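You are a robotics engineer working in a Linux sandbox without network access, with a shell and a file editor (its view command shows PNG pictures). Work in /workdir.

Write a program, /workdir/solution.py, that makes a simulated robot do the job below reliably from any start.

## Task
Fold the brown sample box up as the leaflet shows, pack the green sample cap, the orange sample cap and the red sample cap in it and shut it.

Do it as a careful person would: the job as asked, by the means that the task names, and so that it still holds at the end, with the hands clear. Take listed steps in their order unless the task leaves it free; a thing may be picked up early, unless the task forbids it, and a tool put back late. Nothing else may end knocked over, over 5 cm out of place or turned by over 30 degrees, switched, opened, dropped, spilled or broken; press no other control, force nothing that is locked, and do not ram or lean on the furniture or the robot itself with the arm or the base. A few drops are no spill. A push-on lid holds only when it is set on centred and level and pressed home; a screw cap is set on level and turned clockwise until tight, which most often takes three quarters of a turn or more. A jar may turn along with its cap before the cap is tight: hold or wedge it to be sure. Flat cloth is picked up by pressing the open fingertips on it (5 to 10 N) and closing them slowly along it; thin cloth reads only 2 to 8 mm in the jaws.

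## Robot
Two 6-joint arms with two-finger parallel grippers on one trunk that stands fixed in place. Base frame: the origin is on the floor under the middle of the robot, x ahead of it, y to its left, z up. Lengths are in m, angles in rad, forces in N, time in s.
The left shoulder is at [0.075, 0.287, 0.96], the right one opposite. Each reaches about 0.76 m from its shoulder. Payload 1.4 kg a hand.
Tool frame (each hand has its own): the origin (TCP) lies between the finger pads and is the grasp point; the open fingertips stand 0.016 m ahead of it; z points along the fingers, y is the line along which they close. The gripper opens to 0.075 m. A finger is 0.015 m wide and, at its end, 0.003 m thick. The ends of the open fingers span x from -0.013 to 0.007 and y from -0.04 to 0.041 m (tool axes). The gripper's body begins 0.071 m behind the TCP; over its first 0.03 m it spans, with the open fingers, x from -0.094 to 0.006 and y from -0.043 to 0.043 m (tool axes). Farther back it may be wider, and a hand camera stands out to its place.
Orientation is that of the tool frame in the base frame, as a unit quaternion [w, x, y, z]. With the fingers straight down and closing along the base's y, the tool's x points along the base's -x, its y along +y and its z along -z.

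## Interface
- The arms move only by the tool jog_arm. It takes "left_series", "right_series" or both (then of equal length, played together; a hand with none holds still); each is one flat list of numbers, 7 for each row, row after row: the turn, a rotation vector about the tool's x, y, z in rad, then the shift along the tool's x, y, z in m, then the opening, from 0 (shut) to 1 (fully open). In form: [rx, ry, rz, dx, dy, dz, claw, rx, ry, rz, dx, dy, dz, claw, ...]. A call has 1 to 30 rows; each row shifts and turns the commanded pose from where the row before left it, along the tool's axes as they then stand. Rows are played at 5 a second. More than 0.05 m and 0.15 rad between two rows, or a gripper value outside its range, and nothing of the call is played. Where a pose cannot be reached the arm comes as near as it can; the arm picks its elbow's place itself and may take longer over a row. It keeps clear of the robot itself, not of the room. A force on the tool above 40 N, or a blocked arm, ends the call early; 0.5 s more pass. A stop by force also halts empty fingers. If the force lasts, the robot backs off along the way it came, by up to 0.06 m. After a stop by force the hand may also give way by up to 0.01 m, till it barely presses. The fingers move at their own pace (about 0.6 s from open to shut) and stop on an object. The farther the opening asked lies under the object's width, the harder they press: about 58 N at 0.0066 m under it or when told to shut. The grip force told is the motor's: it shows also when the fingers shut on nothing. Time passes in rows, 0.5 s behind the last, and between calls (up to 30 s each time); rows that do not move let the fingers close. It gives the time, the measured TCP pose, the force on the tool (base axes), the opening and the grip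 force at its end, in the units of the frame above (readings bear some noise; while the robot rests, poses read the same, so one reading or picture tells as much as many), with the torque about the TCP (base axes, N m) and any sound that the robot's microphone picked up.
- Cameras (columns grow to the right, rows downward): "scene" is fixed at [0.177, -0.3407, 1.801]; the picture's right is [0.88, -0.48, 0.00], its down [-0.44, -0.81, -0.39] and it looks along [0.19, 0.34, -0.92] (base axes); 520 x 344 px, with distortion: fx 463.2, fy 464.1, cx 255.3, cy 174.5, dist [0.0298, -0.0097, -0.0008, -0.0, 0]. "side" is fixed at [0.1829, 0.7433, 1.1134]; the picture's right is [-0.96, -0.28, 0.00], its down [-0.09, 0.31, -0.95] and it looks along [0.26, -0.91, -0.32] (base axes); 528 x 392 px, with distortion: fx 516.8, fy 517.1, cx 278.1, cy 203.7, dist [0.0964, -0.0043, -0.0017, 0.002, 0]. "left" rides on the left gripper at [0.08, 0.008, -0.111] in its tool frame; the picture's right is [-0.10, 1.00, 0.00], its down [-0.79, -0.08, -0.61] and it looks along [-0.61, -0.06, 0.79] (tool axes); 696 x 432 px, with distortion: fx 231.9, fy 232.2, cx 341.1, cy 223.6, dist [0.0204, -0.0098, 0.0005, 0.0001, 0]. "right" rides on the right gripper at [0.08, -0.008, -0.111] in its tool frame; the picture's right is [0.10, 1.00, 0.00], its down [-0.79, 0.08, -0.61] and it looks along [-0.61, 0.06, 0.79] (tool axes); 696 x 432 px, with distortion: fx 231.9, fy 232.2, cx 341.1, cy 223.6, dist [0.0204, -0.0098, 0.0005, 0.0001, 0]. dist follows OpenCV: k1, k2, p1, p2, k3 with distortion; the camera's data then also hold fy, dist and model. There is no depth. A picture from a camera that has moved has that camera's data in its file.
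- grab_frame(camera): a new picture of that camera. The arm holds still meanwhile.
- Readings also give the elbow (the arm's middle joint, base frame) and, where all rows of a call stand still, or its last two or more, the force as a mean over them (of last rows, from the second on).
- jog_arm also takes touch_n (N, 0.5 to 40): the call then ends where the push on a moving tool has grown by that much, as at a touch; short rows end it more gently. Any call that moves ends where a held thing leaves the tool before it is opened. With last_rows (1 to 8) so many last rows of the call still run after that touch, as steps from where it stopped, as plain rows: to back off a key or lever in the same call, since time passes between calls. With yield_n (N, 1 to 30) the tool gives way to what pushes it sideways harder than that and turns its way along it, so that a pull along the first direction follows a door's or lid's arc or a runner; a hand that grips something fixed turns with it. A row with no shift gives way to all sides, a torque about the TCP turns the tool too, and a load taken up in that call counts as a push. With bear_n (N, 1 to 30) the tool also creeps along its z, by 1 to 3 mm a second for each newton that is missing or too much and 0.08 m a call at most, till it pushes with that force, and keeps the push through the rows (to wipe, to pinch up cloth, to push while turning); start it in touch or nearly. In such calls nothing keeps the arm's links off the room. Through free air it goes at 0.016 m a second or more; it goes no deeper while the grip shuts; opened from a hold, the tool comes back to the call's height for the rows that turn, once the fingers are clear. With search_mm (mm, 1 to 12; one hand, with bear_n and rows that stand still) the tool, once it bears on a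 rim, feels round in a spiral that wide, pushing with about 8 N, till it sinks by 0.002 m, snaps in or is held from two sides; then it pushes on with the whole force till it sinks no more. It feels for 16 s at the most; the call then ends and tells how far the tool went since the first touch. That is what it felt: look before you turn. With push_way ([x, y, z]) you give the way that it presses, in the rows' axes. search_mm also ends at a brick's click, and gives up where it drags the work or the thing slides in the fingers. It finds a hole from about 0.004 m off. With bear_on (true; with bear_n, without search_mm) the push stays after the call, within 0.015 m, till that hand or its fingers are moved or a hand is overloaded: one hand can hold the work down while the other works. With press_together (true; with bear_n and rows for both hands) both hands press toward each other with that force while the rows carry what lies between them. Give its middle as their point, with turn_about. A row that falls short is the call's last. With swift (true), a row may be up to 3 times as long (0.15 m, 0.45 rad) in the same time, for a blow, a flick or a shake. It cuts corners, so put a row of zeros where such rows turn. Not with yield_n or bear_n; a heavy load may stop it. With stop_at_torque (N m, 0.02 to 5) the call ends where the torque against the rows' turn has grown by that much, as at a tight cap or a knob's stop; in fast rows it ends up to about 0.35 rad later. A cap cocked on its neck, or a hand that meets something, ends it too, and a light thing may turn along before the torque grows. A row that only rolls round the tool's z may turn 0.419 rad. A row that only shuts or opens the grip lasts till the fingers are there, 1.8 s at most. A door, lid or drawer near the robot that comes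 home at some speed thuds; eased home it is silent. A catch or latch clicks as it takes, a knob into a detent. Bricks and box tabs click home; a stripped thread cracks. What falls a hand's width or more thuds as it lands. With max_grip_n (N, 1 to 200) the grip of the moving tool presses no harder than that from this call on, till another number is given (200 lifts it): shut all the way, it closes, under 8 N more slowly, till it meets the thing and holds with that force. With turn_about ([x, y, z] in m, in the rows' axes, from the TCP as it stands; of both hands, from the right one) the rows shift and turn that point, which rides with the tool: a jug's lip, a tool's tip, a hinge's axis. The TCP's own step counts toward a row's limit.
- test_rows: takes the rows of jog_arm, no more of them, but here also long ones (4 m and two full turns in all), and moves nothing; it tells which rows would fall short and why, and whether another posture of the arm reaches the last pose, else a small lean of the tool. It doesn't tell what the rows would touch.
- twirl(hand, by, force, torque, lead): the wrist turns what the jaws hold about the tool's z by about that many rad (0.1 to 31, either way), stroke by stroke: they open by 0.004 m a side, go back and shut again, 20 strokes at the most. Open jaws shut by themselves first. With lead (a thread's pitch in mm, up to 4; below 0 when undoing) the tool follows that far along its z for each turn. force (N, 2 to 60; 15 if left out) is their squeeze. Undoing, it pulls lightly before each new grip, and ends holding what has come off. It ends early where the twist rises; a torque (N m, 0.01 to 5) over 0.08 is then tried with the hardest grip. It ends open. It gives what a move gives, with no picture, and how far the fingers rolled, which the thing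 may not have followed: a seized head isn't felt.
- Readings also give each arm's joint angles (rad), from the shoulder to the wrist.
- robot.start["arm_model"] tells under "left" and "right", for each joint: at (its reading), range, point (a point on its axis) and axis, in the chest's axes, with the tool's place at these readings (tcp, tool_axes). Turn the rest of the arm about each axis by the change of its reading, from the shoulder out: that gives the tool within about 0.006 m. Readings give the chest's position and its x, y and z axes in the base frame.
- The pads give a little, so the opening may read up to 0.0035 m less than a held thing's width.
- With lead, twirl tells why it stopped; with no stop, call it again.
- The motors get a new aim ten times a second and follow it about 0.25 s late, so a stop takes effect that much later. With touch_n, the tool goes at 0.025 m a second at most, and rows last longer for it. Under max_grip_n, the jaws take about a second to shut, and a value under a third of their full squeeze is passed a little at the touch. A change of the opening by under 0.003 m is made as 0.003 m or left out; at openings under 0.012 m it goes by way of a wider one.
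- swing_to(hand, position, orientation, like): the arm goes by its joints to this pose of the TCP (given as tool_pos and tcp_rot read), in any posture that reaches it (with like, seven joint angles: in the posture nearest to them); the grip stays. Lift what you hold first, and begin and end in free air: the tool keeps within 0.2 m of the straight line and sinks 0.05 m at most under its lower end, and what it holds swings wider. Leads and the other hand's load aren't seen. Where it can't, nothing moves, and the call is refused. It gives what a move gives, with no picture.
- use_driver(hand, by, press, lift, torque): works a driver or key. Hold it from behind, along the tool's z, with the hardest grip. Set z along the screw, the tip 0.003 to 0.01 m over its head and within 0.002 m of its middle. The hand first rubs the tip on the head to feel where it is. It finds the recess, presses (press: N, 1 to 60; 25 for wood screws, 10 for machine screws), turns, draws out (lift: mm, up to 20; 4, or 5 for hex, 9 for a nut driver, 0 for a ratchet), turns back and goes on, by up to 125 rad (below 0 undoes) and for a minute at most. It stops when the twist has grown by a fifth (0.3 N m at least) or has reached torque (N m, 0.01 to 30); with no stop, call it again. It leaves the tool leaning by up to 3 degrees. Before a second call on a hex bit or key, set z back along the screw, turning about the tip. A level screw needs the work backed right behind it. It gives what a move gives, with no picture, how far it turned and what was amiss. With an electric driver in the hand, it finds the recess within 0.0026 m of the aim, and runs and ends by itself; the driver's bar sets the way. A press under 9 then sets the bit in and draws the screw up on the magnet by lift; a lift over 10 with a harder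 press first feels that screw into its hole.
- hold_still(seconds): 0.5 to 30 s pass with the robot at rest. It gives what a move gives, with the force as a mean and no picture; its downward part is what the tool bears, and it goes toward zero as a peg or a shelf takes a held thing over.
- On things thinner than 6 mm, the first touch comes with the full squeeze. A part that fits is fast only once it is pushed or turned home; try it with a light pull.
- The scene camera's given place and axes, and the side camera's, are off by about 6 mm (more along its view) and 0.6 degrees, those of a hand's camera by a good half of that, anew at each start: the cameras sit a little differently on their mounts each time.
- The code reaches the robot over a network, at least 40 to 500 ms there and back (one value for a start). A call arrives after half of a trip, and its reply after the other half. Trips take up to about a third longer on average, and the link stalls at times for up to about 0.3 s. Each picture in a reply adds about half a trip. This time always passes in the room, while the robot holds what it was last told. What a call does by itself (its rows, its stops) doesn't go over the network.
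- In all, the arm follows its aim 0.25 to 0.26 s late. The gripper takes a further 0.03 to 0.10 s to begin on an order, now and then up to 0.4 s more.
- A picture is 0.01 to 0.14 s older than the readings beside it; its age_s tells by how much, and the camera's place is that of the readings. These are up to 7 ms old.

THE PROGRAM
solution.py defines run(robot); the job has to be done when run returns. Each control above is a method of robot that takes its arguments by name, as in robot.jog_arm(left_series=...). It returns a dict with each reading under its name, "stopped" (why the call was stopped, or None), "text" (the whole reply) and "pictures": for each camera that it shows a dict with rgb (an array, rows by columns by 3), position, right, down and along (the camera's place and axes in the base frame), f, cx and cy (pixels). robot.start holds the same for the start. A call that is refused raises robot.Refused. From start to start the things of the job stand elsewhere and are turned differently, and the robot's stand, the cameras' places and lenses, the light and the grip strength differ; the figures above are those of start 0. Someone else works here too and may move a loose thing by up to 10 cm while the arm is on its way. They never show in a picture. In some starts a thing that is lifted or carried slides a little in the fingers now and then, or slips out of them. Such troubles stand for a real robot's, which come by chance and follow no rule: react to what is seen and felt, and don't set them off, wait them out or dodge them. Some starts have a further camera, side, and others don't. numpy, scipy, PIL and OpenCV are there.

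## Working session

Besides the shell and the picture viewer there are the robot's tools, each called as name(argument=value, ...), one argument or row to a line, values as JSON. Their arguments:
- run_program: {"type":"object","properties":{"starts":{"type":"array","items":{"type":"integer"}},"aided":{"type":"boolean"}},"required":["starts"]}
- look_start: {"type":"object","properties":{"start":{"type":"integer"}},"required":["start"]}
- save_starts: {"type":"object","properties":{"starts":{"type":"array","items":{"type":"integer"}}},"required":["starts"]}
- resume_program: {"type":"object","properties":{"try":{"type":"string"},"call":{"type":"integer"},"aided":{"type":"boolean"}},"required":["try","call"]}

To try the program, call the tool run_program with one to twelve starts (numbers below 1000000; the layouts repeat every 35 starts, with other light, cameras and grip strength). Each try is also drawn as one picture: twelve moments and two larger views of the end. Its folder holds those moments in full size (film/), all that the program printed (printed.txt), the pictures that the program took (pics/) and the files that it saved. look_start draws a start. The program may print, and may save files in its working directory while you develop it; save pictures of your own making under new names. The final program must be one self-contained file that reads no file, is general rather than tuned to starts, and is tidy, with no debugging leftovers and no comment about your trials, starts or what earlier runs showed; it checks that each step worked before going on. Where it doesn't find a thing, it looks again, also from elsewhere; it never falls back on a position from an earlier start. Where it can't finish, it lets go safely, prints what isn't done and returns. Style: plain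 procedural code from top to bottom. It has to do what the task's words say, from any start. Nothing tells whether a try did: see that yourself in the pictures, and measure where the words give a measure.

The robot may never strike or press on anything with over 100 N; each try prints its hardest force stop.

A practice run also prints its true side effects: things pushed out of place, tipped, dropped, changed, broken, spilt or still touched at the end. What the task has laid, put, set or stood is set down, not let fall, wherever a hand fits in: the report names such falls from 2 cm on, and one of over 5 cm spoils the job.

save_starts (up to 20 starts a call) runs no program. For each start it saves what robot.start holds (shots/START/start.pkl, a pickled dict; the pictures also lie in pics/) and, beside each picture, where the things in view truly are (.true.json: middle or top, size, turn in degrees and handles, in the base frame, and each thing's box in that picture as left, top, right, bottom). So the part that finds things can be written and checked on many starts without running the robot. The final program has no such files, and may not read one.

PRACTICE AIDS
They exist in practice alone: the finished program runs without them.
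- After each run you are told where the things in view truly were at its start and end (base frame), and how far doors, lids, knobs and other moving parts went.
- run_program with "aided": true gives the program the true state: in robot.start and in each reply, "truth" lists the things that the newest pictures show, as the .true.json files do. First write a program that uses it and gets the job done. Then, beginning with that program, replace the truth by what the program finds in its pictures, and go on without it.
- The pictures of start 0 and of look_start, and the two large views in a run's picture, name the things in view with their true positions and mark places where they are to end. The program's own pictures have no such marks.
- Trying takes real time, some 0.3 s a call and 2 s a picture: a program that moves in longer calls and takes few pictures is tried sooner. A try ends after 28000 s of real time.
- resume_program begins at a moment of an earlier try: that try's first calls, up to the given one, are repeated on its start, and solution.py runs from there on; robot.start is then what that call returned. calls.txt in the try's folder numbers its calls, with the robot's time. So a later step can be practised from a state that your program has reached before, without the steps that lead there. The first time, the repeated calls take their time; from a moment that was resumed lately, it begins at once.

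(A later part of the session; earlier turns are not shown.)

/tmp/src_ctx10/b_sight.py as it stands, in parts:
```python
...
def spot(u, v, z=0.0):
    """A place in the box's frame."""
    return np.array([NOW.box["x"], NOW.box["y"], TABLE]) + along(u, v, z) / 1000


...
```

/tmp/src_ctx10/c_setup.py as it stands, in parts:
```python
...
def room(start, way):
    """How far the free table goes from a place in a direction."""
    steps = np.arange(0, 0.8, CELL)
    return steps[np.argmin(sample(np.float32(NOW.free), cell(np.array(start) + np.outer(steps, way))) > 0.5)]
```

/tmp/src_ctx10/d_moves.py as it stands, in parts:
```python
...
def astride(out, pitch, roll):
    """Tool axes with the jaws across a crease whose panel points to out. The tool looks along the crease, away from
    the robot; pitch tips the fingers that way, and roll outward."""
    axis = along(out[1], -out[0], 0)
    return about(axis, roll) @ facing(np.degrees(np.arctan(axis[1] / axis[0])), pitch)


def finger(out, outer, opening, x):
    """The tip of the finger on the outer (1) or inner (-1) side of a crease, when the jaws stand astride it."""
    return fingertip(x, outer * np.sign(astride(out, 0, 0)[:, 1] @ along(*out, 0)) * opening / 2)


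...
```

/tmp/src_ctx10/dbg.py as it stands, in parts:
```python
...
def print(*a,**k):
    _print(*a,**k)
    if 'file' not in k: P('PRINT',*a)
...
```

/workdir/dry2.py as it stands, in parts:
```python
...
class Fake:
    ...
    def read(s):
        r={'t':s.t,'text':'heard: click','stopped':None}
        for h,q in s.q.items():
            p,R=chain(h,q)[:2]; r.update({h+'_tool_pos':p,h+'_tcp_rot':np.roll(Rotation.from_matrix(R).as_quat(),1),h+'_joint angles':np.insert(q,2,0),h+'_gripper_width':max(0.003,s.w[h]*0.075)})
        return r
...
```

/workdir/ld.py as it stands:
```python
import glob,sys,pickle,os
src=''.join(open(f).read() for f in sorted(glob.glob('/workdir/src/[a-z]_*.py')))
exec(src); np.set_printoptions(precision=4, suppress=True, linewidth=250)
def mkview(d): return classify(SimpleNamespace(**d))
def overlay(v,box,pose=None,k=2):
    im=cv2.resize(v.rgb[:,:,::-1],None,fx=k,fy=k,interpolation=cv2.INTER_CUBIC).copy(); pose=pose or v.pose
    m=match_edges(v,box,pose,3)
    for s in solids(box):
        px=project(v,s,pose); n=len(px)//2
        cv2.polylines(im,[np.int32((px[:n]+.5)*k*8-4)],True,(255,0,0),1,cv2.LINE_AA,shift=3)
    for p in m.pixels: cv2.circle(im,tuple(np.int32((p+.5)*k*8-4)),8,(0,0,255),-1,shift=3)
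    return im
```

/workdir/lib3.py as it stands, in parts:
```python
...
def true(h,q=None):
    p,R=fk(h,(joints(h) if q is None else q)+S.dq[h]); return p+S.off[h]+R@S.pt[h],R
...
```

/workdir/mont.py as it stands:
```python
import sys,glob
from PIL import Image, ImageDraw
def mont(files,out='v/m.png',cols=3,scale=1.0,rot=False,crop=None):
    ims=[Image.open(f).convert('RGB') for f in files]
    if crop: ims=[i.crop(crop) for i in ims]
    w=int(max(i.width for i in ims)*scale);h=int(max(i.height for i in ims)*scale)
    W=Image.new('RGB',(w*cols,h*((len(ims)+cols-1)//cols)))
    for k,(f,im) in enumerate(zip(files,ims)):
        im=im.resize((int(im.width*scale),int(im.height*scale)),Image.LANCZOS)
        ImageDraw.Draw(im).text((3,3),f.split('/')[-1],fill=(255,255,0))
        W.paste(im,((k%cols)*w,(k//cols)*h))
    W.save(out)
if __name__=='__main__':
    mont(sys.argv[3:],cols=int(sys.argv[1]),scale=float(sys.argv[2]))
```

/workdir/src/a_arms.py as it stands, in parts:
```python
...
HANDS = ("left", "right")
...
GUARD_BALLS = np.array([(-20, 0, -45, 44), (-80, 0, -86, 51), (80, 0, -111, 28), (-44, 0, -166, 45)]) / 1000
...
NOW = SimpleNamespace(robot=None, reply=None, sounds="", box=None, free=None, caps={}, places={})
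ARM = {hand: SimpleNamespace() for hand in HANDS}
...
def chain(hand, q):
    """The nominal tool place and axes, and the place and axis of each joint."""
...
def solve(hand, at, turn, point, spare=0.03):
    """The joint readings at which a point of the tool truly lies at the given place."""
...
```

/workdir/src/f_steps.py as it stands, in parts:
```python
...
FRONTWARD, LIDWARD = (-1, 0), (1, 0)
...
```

```bash
cd /workdir; grep -A7 "pinch:5\|hover:4" runs/061_start1/out.txt | grep -A5 -B1 "pinch:6" | cut -c1-130 | tail -80
```

```text
--
hover:4          t1136 r[170 62 14] e[0 -1 -1] w72 F[1 1 1] LFE90 RFE90 LBE84 RBE84 IW90 LF0 box[1 -10 -0.4]
pinch:6          t1139 r[168 63 1] e[-2 -0 -2] w72 F[0 -3 18] LFE90 RFE90 LBE84 RBE84 IW90 LF0 box[1 -10 -0.4]
pinch:7          t1140 r[168 68 1] e[-2 4 -2] w63 F[-2 0 18] LFE90 RFE90 LBE84 RBE84 IW90 LF0 box[1 -7 -0.4]
pinch:8          t1143 r[167 64 -0] e[-3 1 -3] w40 F[2 2 15] LFE90 RFE90 LBE84 RBE84 IW90 LF0 box[1 -7 0.2]
pinch:9          t1145 r[166 68 51] e[-4 4 -2] w75 F[-5 -2 -2] LFE90 RFE90 LBE84 RBE84 IW90 LF0 box[1 -7 0.2]
rise:5           t1146 r[168 65 99] e[-2 1 -1] w75 F[-0 -0 -2] LFE90 RFE90 LBE84 RBE84 IW90 LF0 box[1 -7 -0.1]
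survey:12        t1149 l[1 -155 132] e[-3 3 2] w0 F[3 -3 -1] r[151 102 130] e[-2 -0 0] w0 F[-5 -1 1] LFE90 RFE90 LBE84 RBE84 IW90 
--
hover:4          t1156 r[174 63 14] e[4 -1 -1] w72 F[5 1 1] LFE90 RFE90 LBE84 RBE84 IW90 LF0 box[0 -12 0.2]
pinch:6          t1159 r[167 64 1] e[-3 0 -2] w72 F[-1 -3 18] LFE90 RFE90 LBE84 RBE84 IW90 LF0 box[0 -11 -0.1]
pinch:7          t1160 r[167 68 1] e[-3 4 -2] w62 F[1 0 18] LFE90 RFE90 LBE84 RBE84 IW90 LF0 box[1 -9 0.2]
pinch:8          t1163 r[166 65 1] e[-4 1 -2] w42 F[1 2 16] LFE90 RFE90 LBE84 RBE84 IW90 LF0 LW7 box[0 -8 0.2]
pinch:9          t1165 r[164 70 50] e[-6 6 -3] w75 F[-5 -2 -0] LFE90 RFE90 LBE84 RBE84 IW90 LF0 LW7 box[0 -8 0.2]
rise:5           t1166 r[167 66 98] e[-3 2 -2] w75 F[0 -0 -1] LFE90 RFE90 LBE84 RBE84 IW90 LF0 LW7 box[0 -8 0.2]
survey:12        t1169 l[3 -157 133] e[-3 2 3] w0 F[3 -3 -0] r[153 103 129] e[-2 2 -1] w0 F[-5 -1 0] LFE90 RFE90 LBE84 RBE84 IW90 
--
hover:4          t1176 r[192 64 14] e[2 0 -1] w73 F[4 0 1] LS90 LFE90 RFE90 LBE84 RBE84 IW90 LF0 box[-1 -11 -0.0]
pinch:6          t1179 r[187 64 1] e[-3 1 -2] w72 F[-0 -3 20] LS90 LFE90 RFE90 LBE84 RBE84 IW90 LF0 box[-1 -11 -0.0]
pinch:7          t1180 r[187 67 1] e[-3 4 -2] w62 F[-1 0 18] LS90 LFE90 RFE90 LBE84 RBE84 IW90 LF0 LW8 box[-0 -9 -0.1]
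pinch:8          t1183 r[186 66 1] e[-4 3 -2] w42 F[1 3 15] LS90 LFE90 RFE90 LBE84 RBE84 IW90 LF0 LW8 box[-1 -9 -0.1]
pinch:9          t1185 r[184 70 50] e[-6 6 -3] w75 F[-4 -1 -1] LS90 LFE90 RFE90 LBE84 RBE84 IW90 LF0 LW8 box[-1 -9 -0.1]
rise:5           t1186 r[186 65 99] e[-4 2 -1] w75 F[0 1 -1] LS90 LFE90 RFE90 LBE84 RBE84 IW90 LF0 LW8 box[-1 -9 -0.1]
survey:12        t1189 l[4 -157 133] e[-2 3 3] w0 F[3 -3 -0] r[154 101 129] e[-2 1 -1] w0 F[-5 -1 0] LS90 LFE90 RFE90 LBE84 RBE84 
--
hover:4          t1196 r[178 64 14] e[-2 0 -1] w73 F[-0 0 2] LS90 LFE90 RFE90 LBE84 RBE84 IW90 LF0 box[-0 -12 0.1]
pinch:6          t1199 r[179 64 1] e[-1 1 -2] w72 F[0 -3 19] LS90 LFE90 RFE90 LBE84 RBE84 IW90 LF0 box[-0 -12 0.1]
pinch:7          t1200 r[179 68 1] e[-1 4 -2] w61 F[-1 0 18] LS90 LFE90 RFE90 LBE84 RBE84 IW90 LF0 box[-0 -9 0.3]
pinch:8          t1203 r[177 72 2] e[-3 9 -1] w44 F[2 3 16] LS90 LFE90 RFE90 LBE84 RBE84 IW90 LF0 LW68 box[-0 -10 -0.2]
pinch:9          t1205 r[177 67 50] e[-3 3 -3] w75 F[-5 -2 -1] LS90 LFE90 RFE90 LBE84 RBE84 IW90 LF0 LW32 box[-2 -12 -1.1]
rise:5           t1206 r[176 65 99] e[-4 2 -1] w75 F[1 -0 -1] LS90 LFE90 RFE90 LBE84 RBE84 IW90 LF0 LW32 box[-2 -12 -1.1]
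survey:12        t1209 l[5 -157 132] e[-3 3 2] w0 F[3 -3 -1] r[155 101 129] e[-2 1 -1] w0 F[-5 -0 1] LS90 LFE90 RFE90 LBE84 RBE84 
--
hover:4          t1275 l[199 -4 15] e[2 1 -0] w72 F[0 -2 -1] LS90 LFE90 RFE90 LBE84 RBE84 IW90 LF0 box[2 3 -0.6]
pinch:6          t1278 l[200 -6 4] e[3 -1 1] w72 F[-3 -0 21] LS90 LFE90 RFE90 LBE84 RBE84 IW90 LF0 box[2 3 -0.6]
pinch:7          t1279 l[203 -5 3] e[6 -0 0] w57 F[2 2 17] LS90 LFE90 RFE90 LBE84 RBE84 IW90 LF0 box[5 4 -0.4]
pinch:8          t1282 l[201 -5 -0] e[5 -0 -3] w39 F[3 3 16] LS90 LFE90 RFE90 LBE84 RBE84 IW90 LF0 box[6 3 -0.7]
pinch:9          t1284 l[201 -9 55] e[4 -4 2] w75 F[-2 -2 -2] LS90 LFE90 RFE90 LBE84 RBE84 IW90 LF0 box[6 3 -0.6]
rise:5           t1285 l[193 -18 106] e[-3 -13 6] w75 F[-1 0 -1] LS90 LFE90 RFE90 LBE84 RBE84 IW90 LF0 box[6 3 -0.6]
survey:12        t1288 l[184 16 133] e[0 -2 3] w0 F[-1 -3 0] r[-114 65 122] e[-1 6 -8] w0 F[-2 3 -1] LS90 LFE90 RFE90 LBE84 RBE84 
--
hover:4          t1296 l[196 -9 17] e[-0 -4 2] w72 F[-0 -2 -2] LS90 RS90 LFE90 RFE90 LBE84 RBE84 IW90 LF0 box[3 3 -0.5]
pinch:6          t1299 l[200 -3 4] e[4 2 1] w72 F[-3 0 21] LS90 RS90 LFE90 RFE90 LBE84 RBE84 IW90 LF0 box[3 3 -0.5]
pinch:7          t1300 l[203 -3 3] e[7 2 0] w60 F[1 3 18] LS90 RS90 LFE90 RFE90 LBE84 RBE84 IW90 LF0 box[6 3 -0.5]
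pinch:8          t1302 l[201 -4 1] e[5 1 -2] w42 F[2 3 16] LS90 RS90 LFE90 RFE90 LBE84 RBE84 IW90 LF0 box[7 2 -0.2]
pinch:9          t1305 l[202 -10 55] e[5 -5 2] w75 F[-1 -2 -0] LS90 RS90 LFE90 RFE90 LBE84 RBE84 IW90 LF0 box[7 2 -0.5]
rise:5           t1306 l[195 -18 104] e[-2 -13 4] w75 F[-1 1 -2] LS90 RS90 LFE90 RFE90 LBE84 RBE84 IW90 LF0 box[7 2 -0.5]
survey:12        t1309 l[184 15 132] e[0 -3 2] w0 F[-1 -4 1] r[-113 65 122] e[0 6 -8] w0 F[-2 3 -1] LS90 RS90 LFE90 RFE90 LBE84 RB
--
hover:4          t1317 l[198 13 15] e[1 -2 0] w72 F[1 0 -2] RS90 LFE90 RFE90 LBE84 RBE84 IW90 LF0 RW90 box[2 3 -0.6]
pinch:6          t1319 l[200 16 4] e[3 1 1] w72 F[-3 0 20] RS90 LFE90 RFE90 LBE84 RBE84 IW90 LF0 RW90 box[2 3 -0.6]
pinch:7          t1321 l[203 14 3] e[6 -1 0] w60 F[2 3 17] RS90 LFE90 RFE90 LBE84 RBE84 IW90 LF0 RW90 box[5 3 -0.6]
pinch:8          t1323 l[201 14 0] e[4 -1 -3] w39 F[4 3 15] RS90 LFE90 RFE90 LBE84 RBE84 IW90 LF0 RW90 box[6 2 -0.6]
pinch:9          t1326 l[202 9 55] e[5 -6 2] w75 F[-1 -2 0] RS90 LFE90 RFE90 LBE84 RBE84 IW90 LF0 RW90 box[6 2 -0.5]
rise:5           t1327 l[195 2 105] e[-2 -13 5] w75 F[-1 1 -1] RS90 LFE90 RFE90 LBE84 RBE84 IW90 LF0 RW90 box[6 2 -0.5]
survey:12        t1330 l[184 15 133] e[-0 -3 3] w0 F[-1 -4 1] r[-115 65 121] e[-2 5 -9] w0 F[-2 3 -1] RS90 LFE90 RFE90 LBE84 RBE84
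--
hover:4          t1336 l[198 5 15] e[1 0 -0] w72 F[1 2 1] RS90 LFE90 RFE90 LBE84 RBE84 IW90 LF0 RW90 box[3 3 -0.4]
pinch:6          t1339 l[200 5 5] e[3 0 2] w72 F[-3 -1 21] RS90 LFE90 RFE90 LBE84 RBE84 IW90 LF0 RW90 box[3 3 -0.4]
pinch:7          t1340 l[204 5 3] e[7 -0 0] w59 F[2 3 17] RS90 LFE90 RFE90 LBE84 RBE84 IW90 LF0 RW90 box[5 3 -0.4]
pinch:8          t1342 l[201 4 0] e[5 -1 -3] w39 F[2 3 16] RS90 LFE90 RFE90 LBE84 RBE84 IW90 LF0 RW90 box[6 3 -0.4]
pinch:9          t1345 l[200 -1 55] e[4 -6 2] w75 F[-1 -4 -1] RS90 LFE90 RFE90 LBE84 RBE84 IW90 LF0 RW90 box[6 3 -0.4]
rise:5           t1346 l[195 -7 104] e[-2 -12 4] w75 F[-0 1 -1] RS90 LFE90 RFE90 LBE84 RBE84 IW90 LF0 RW90 box[6 3 -0.4]
survey:12        t1349 l[184 16 132] e[-0 -4 2] w0 F[-1 -4 1] r[-114 66 122] e[-0 6 -8] w0 F[-2 3 -1] RS90 LFE90 RFE90 LBE84 RBE84
--
hover:4          t1357 l[196 -16 14] e[-0 -1 -1] w72 F[0 -3 -1] RS90 LFE90 RFE90 LBE84 RBE84 IW90 LF0 RW90 box[3 3 -0.4]
pinch:6          t1360 l[199 -14 4] e[2 1 1] w72 F[-4 -1 20] RS90 LFE90 RFE90 LBE84 RBE84 IW90 LF0 RW90 box[3 3 -0.4]
pinch:7          t1361 l[203 -14 3] e[6 1 0] w59 F[1 3 18] RS90 LFE90 RFE90 LBE84 RBE84 IW90 LF0 RW90 box[6 3 -0.6]
pinch:8          t1363 l[199 -15 0] e[3 0 -3] w39 F[3 3 15] RS90 LFE90 RFE90 LBE84 RBE84 IW90 LF6 RW90 box[7 3 -0.4]
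pinch:9          t1366 l[201 -21 54] e[5 -6 1] w75 F[-0 -3 -0] RS90 LFE90 RFE90 LBE84 RBE84 IW90 LF6 RW90 box[6 3 -0.5]
rise:5           t1367 l[195 -29 105] e[-2 -14 5] w75 F[-0 0 -1] RS90 LFE90 RFE90 LBE84 RBE84 IW90 LF6 RW90 box[6 3 -0.5]
survey:12        t1370 l[184 18 131] e[0 -2 1] w0 F[-1 -3 0] r[-112 66 121] e[1 6 -9] w0 F[-2 3 -0] RS90 LFE90 RFE90 LBE84 RBE84 I
--
hover:4          t1378 l[198 -6 16] e[1 -1 1] w72 F[0 -0 1] RS90 LFE90 RFE90 LBE84 RBE84 IW90 LF6 RW90 box[2 3 -0.5]
pinch:6          t1381 l[200 -6 4] e[3 -1 1] w72 F[-3 0 23] RS90 LFE90 RFE90 LBE84 RBE84 IW90 LF6 RW90 box[2 3 -0.5]
pinch:7          t1382 l[203 -6 3] e[6 -1 0] w60 F[1 3 18] RS90 LFE90 RFE90 LBE84 RBE84 IW90 LF6 RW90 box[5 3 -0.4]
pinch:8          t1385 l[207 -6 1] e[10 -1 -2] w42 F[4 3 16] RS90 LFE90 RFE90 LBE84 RBE84 IW90 LF69 RW90 box[6 3 -0.6]
pinch:9          t1387 l[200 -13 54] e[4 -8 1] w75 F[-1 -4 -1] RS90 LFE90 RFE90 LBE84 RBE84 IW90 LF32 RW90 box[5 3 -0.7]
rise:5           t1388 l[194 -19 104] e[-2 -14 4] w75 F[-1 -0 -2] RS90 LFE90 RFE90 LBE84 RBE84 IW90 LF32 RW90 box[5 3 -0.7]
survey:12        t1391 l[183 15 131] e[-1 -5 1] w0 F[-1 -3 0] r[-114 66 121] e[-1 6 -9] w0 F[-2 3 -1] RS90 LFE90 RFE90 LBE84 RBE84
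```

```bash
cd /workdir; sed -n 60,200p dry2.py; python3 dry2.py -v 1 | cut -c1-200 | head -40; grep -n "leant" -B4 -A3 runs/061_start1/out.txt | cut -c1-170; grep places runs/061_start1/out.txt; ls runs/061_start1/film | head -20
```

```text
def one(n):
    global calibrate,map_table,find_cap,take_view,measure,check_cap,is_packed,table_edges
    box,caps,free=MAPS[n]; F=Fake(); NOW.free=free; NOW.caps={}; NOW.box=dict(box)
    xe,foot,ye=_edges(); F.xe,F.foot,F.ye=xe,foot,ye; x,y=np.moveaxis(GRID,-1,0)
    xe=round(xe*20+.2)/20; ye=round(ye*20-.2)/20; F.xe,F.ye=xe,ye; free=(x>xe)&(y>ye)&(y<0.58)&((x<foot)|free); free&=~((y>ye+0.785)&(x>xe+0.2)&(x<xe+0.42)); NOW.free=free
    calibrate=lambda:[0]; map_table=lambda v:0; check_cap=lambda h:0; is_packed=lambda *a:True
    find_cap=lambda v,c: NOW.caps.get(c,np.array(caps[CAPS.index(c)]))
    def take_view(c): F.pics+=1; F.t+=0.5
    def measure(views,guesses,loose,turns,reach):
        b=dict(NOW.box)
        if len(guesses)>1: b.update(guesses[1])
        for k,r in loose.items():
            if r==(0,44): b[k]+=9
        return SimpleNamespace(box=b,hits=99,share=1)
    moves=[]
    global carry_cap
    def carry_cap(c,g,y): moves.append(f"{c[0]}{np.round(NOW.caps[c]*100).astype(int)}>{np.round(g*100).astype(int)}"); return _cc(c,g,y)
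    print(f'{n} {xe:.2f} {foot:.2f} {ye:.2f}',end=' '); run(F)
    print(f't{F.t:.0f}',' '.join(moves[:-3]).replace('[ ','[').replace(' -','-'))
    seen={('box','shut')}; '-v' in sys.argv and print('  ',' '.join(OPT).replace('pinch','p').replace('fold_e','e').replace('fold','f')); OPT.clear()
    for (who,k),(v,w) in sorted(F.worst.items(),key=lambda i:i[1][0]):
        key=(k,who.split('<')[-1])
        if v<(0.03 if '-v' in sys.argv else 0.008) and key not in seen: print(f'      {k} {v*1e3:.0f} {who} {w}'); seen.add(key)
OPT=[]; _fr=first_reachable
def first_reachable(h,o,p):
    r=_fr(h,o,p); t=f"{sys._getframe(1).f_code.co_name[:6]}{h[0]}{np.round(r)}"
    if not OPT or OPT[-1]!=t: OPT.append(t)
    return r
import builtins
def print(*a,**k):
    if a and a[0]!='The box is folded, packed and shut.' and a!=LAST[0]: builtins.print(*a,**k)
    LAST[0]=a
LAST=[0]
_edges=table_edges; _cc=carry_cap
if __name__=='__main__':
    L=[int(a) for a in sys.argv[1:] if a.isdigit()] or range(35)
    for n in L: one(n)
1 0.15 0.64 -0.35 t1148 g[25 27]>[22 45] o[53-18]>[52-30] r[39-27]>[61-30] g[22 45]>[23-13]
   pr2 fr14 pl2 fl14 er[0 0] er[9 0] el[0 0] el[9 0] pr0 pl0 fl8 pr0 fr8 pl0 fl8
      arms 3 close_lid<shut l[34  7 77] r[35 -6 78]
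      plate 11 take<fold_ear<fold_ears r[ 29 -11  76]
      table 13 fork<raise_front<fold_front r[ 35 -14  74]
      table 13 fork<fold<stand_up<fold_sides l[42  9 74]
      table 13 fork<fold<stand_up<fold_wings l[37 12 74]
      box 14 press<lift_lid<raise_lid<fold_back r[38  1 74]
      box 14 come<hover<take<lift_lid l[23 14 81]
      box 14 hover<take<lift_lid<raise_lid l[23 14 78]
      plate 15 get_behind<push_lid_upright<raise_lid<fold_back l[32 19 76]
      leafB 17 carry_cap<carry_cap<move_cap<pack r[ 61 -30  75]
      caps 18 tuck_flap<close_lid<shut l[34  6 77] r[35 -5 80]
      plate 20 take<carry_stroke<bring<fold_wings r[24 -2 76]
      plate 21 hover<take<lift_lid<raise_lid l[23 14 78]
      plate 22 hover<fork<fold<stand_up l[31 27 75]
      table 24 take<lift_lid<raise_lid<fold_back l[23 14 75]
      arms 24 fold_ear<fold_ears r[ 42 -13  77]
      box 25 roll_front<fold_front r[34 -3 79]
      plate 25 come<hover<fork<fold l[31 27 80] r[ 27 -34  91]
      box 27 press<fold_ear<fold_ears l[42  2 74]
      box 27 come<hover<take<fold_ear r[ 29 -11  82]
      leafL 27 fork<fold<stand_up<fold_wings l[31 25 74]
      plate 29 carry_cap<carry_cap<move_cap<pack r[ 23 -13  75]
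      plate 29 come<hover<take<lift_lid l[23 14 81]
813-hover:3          t1398 l[274 -17 8] e[3 -12 1] w30 F[-2 2 2] RS90 LFE90 RFE90 LBE84 RBE84 IW90 LF32 RW90 box[3 4 -0.6]
814-hover:4          t1399 l[271 -8 8] e[0 -3 1] w30 F[0 -1 2] RS90 LFE90 RFE90 LBE84 RBE84 IW90 LF32 RW90 box[3 4 -0.6]
815-hover:4          t1400 l[270 -7 9] e[-1 -2 2] w30 F[-0 -1 1] RS90 LFE90 RFE90 LBE84 RBE84 IW90 LF32 RW90 box[3 4 -0.6]
816-fork:7           t1402 l[251 -9 7] e[-1 -4 3] w30 F[3 -1 -3] RS90 LFE90 RFE90 LBE84 RBE84 IW90 LF32 RW90 box[3 4 -0.6]
817:  !! 1403.7 ['the left forearm leant on something, up to 8 N']
818-fork:8           t1404 l[250 -12 17] e[-2 -7 12] w2 F[-3 1 4] RS90 LFE90 RFE90 LBE84 RBE84 IW90 LF26 RW90 box[5 1 -0.5]
819-fold:11          t1408 l[223 -13 26] e[-4 -8 4] w2 F[1 3 5] RS90 LFE90 RFE90 LBE84 RBE84 IW90 LF98 RW90 box[-0 9 -2.4]
820-fold:13          t1419 l[245 -13 22] e[5 -8 3] w2 F[-2 3 2] RS89 LFE90 RFE90 LBE84 RBE84 IW90 LF58 RW90 box[6 -1 -0.1]
places {'pivot': [0.33, -0.001], 'front': [0.34, -0.002, 98.0], 'lid': [0.345, -0.002, 98.0], 'left side': [0.41, -0.035, 166.0], 'left wing': [0.46, -0.07, 150.0], 'right side': [0.41, 0.035, 194.0], 'right wing': [0.46, 0.07, 210.0]} edges [ 0.136  0.644 -0.352] caps {'green': array([0.2599, 0.2707]), 'orange': array([ 0.5279, -0.2076]), 'red': array([ 0.38  , -0.2853])}
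00_0s.png
01_59s.png
02_114s.png
03_183s.png
04_289s.png
05_455s.png
06_706s.png
07_872s.png
08_1083s.png
09_1335s.png
10_1461s.png
11_1499s.png
```

```bash
cd /workdir; python3 - <<'E'
exec(open('ld.py').read())
import json
S=pickle.load(open('runs/061_start1/states/0741.pkl','rb')); vars(NOW).update(S['now'])
for h in HANDS: vars(ARM[h]).update(S['arm'][h])
print(NOW.caps)
for p in (8,14,20):
    R=astride(LIDWARD,p,-62); q=solve('left',spot(251,-5,4.5),R,finger(LIDWARD,1,30,5)); P,A,O,_=chain('left',q); print(p,np.round(np.degrees(q)),np.round(O[2:5],3).tolist(),np.round(P+A@GUARD_BALLS[2,:3],3))
im=np.uint8(NOW.free*200); 
T=json.load(open(glob.glob('shots/1/pics/*scene*.true.json')[0]))
T=T if isinstance(T,list) else T.get('things',T)
print([t['name'] for t in T if 'sample' not in t['name']])
for y in (0.3,0.36,0.4,0.44,0.48,0.52,0.56): print(y,round(0.25+room((0.25,y),(1,0)),3))
E
python3 mont.py 2>/dev/null | head -3; ls shots/1/pics
```

```text
{'green': array([0.2295, 0.4487]), 'orange': array([ 0.5213, -0.3071]), 'red': array([ 0.225 , -0.2707])}
8 [-29.  47. 122.  34.  32. -26.] [[0.245, 0.402, 1.141], [0.34, 0.454, 0.913], [0.314, 0.44, 0.845]] [0.208 0.36  0.819]
14 [-31.  43. 130.  21.  30. -19.] [[0.233, 0.402, 1.152], [0.31, 0.447, 0.917], [0.295, 0.438, 0.845]] [0.198 0.349 0.812]
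20 [-32.  41. 138.   6.  28. -11.] [[0.223, 0.402, 1.16], [0.28, 0.437, 0.917], [0.276, 0.435, 0.843]] [0.189 0.337 0.805]
[]
0.3 0.85
0.36 0.854
0.4 0.85
0.44 0.386
0.48 0.378
0.52 0.378
0.56 0.382
000_left.json
000_left.png
000_left.true.json
000_right.json
000_right.png
000_right.true.json
000_scene.json
000_scene.png
000_scene.true.json
000_side.json
000_side.png
000_side.true.json
```

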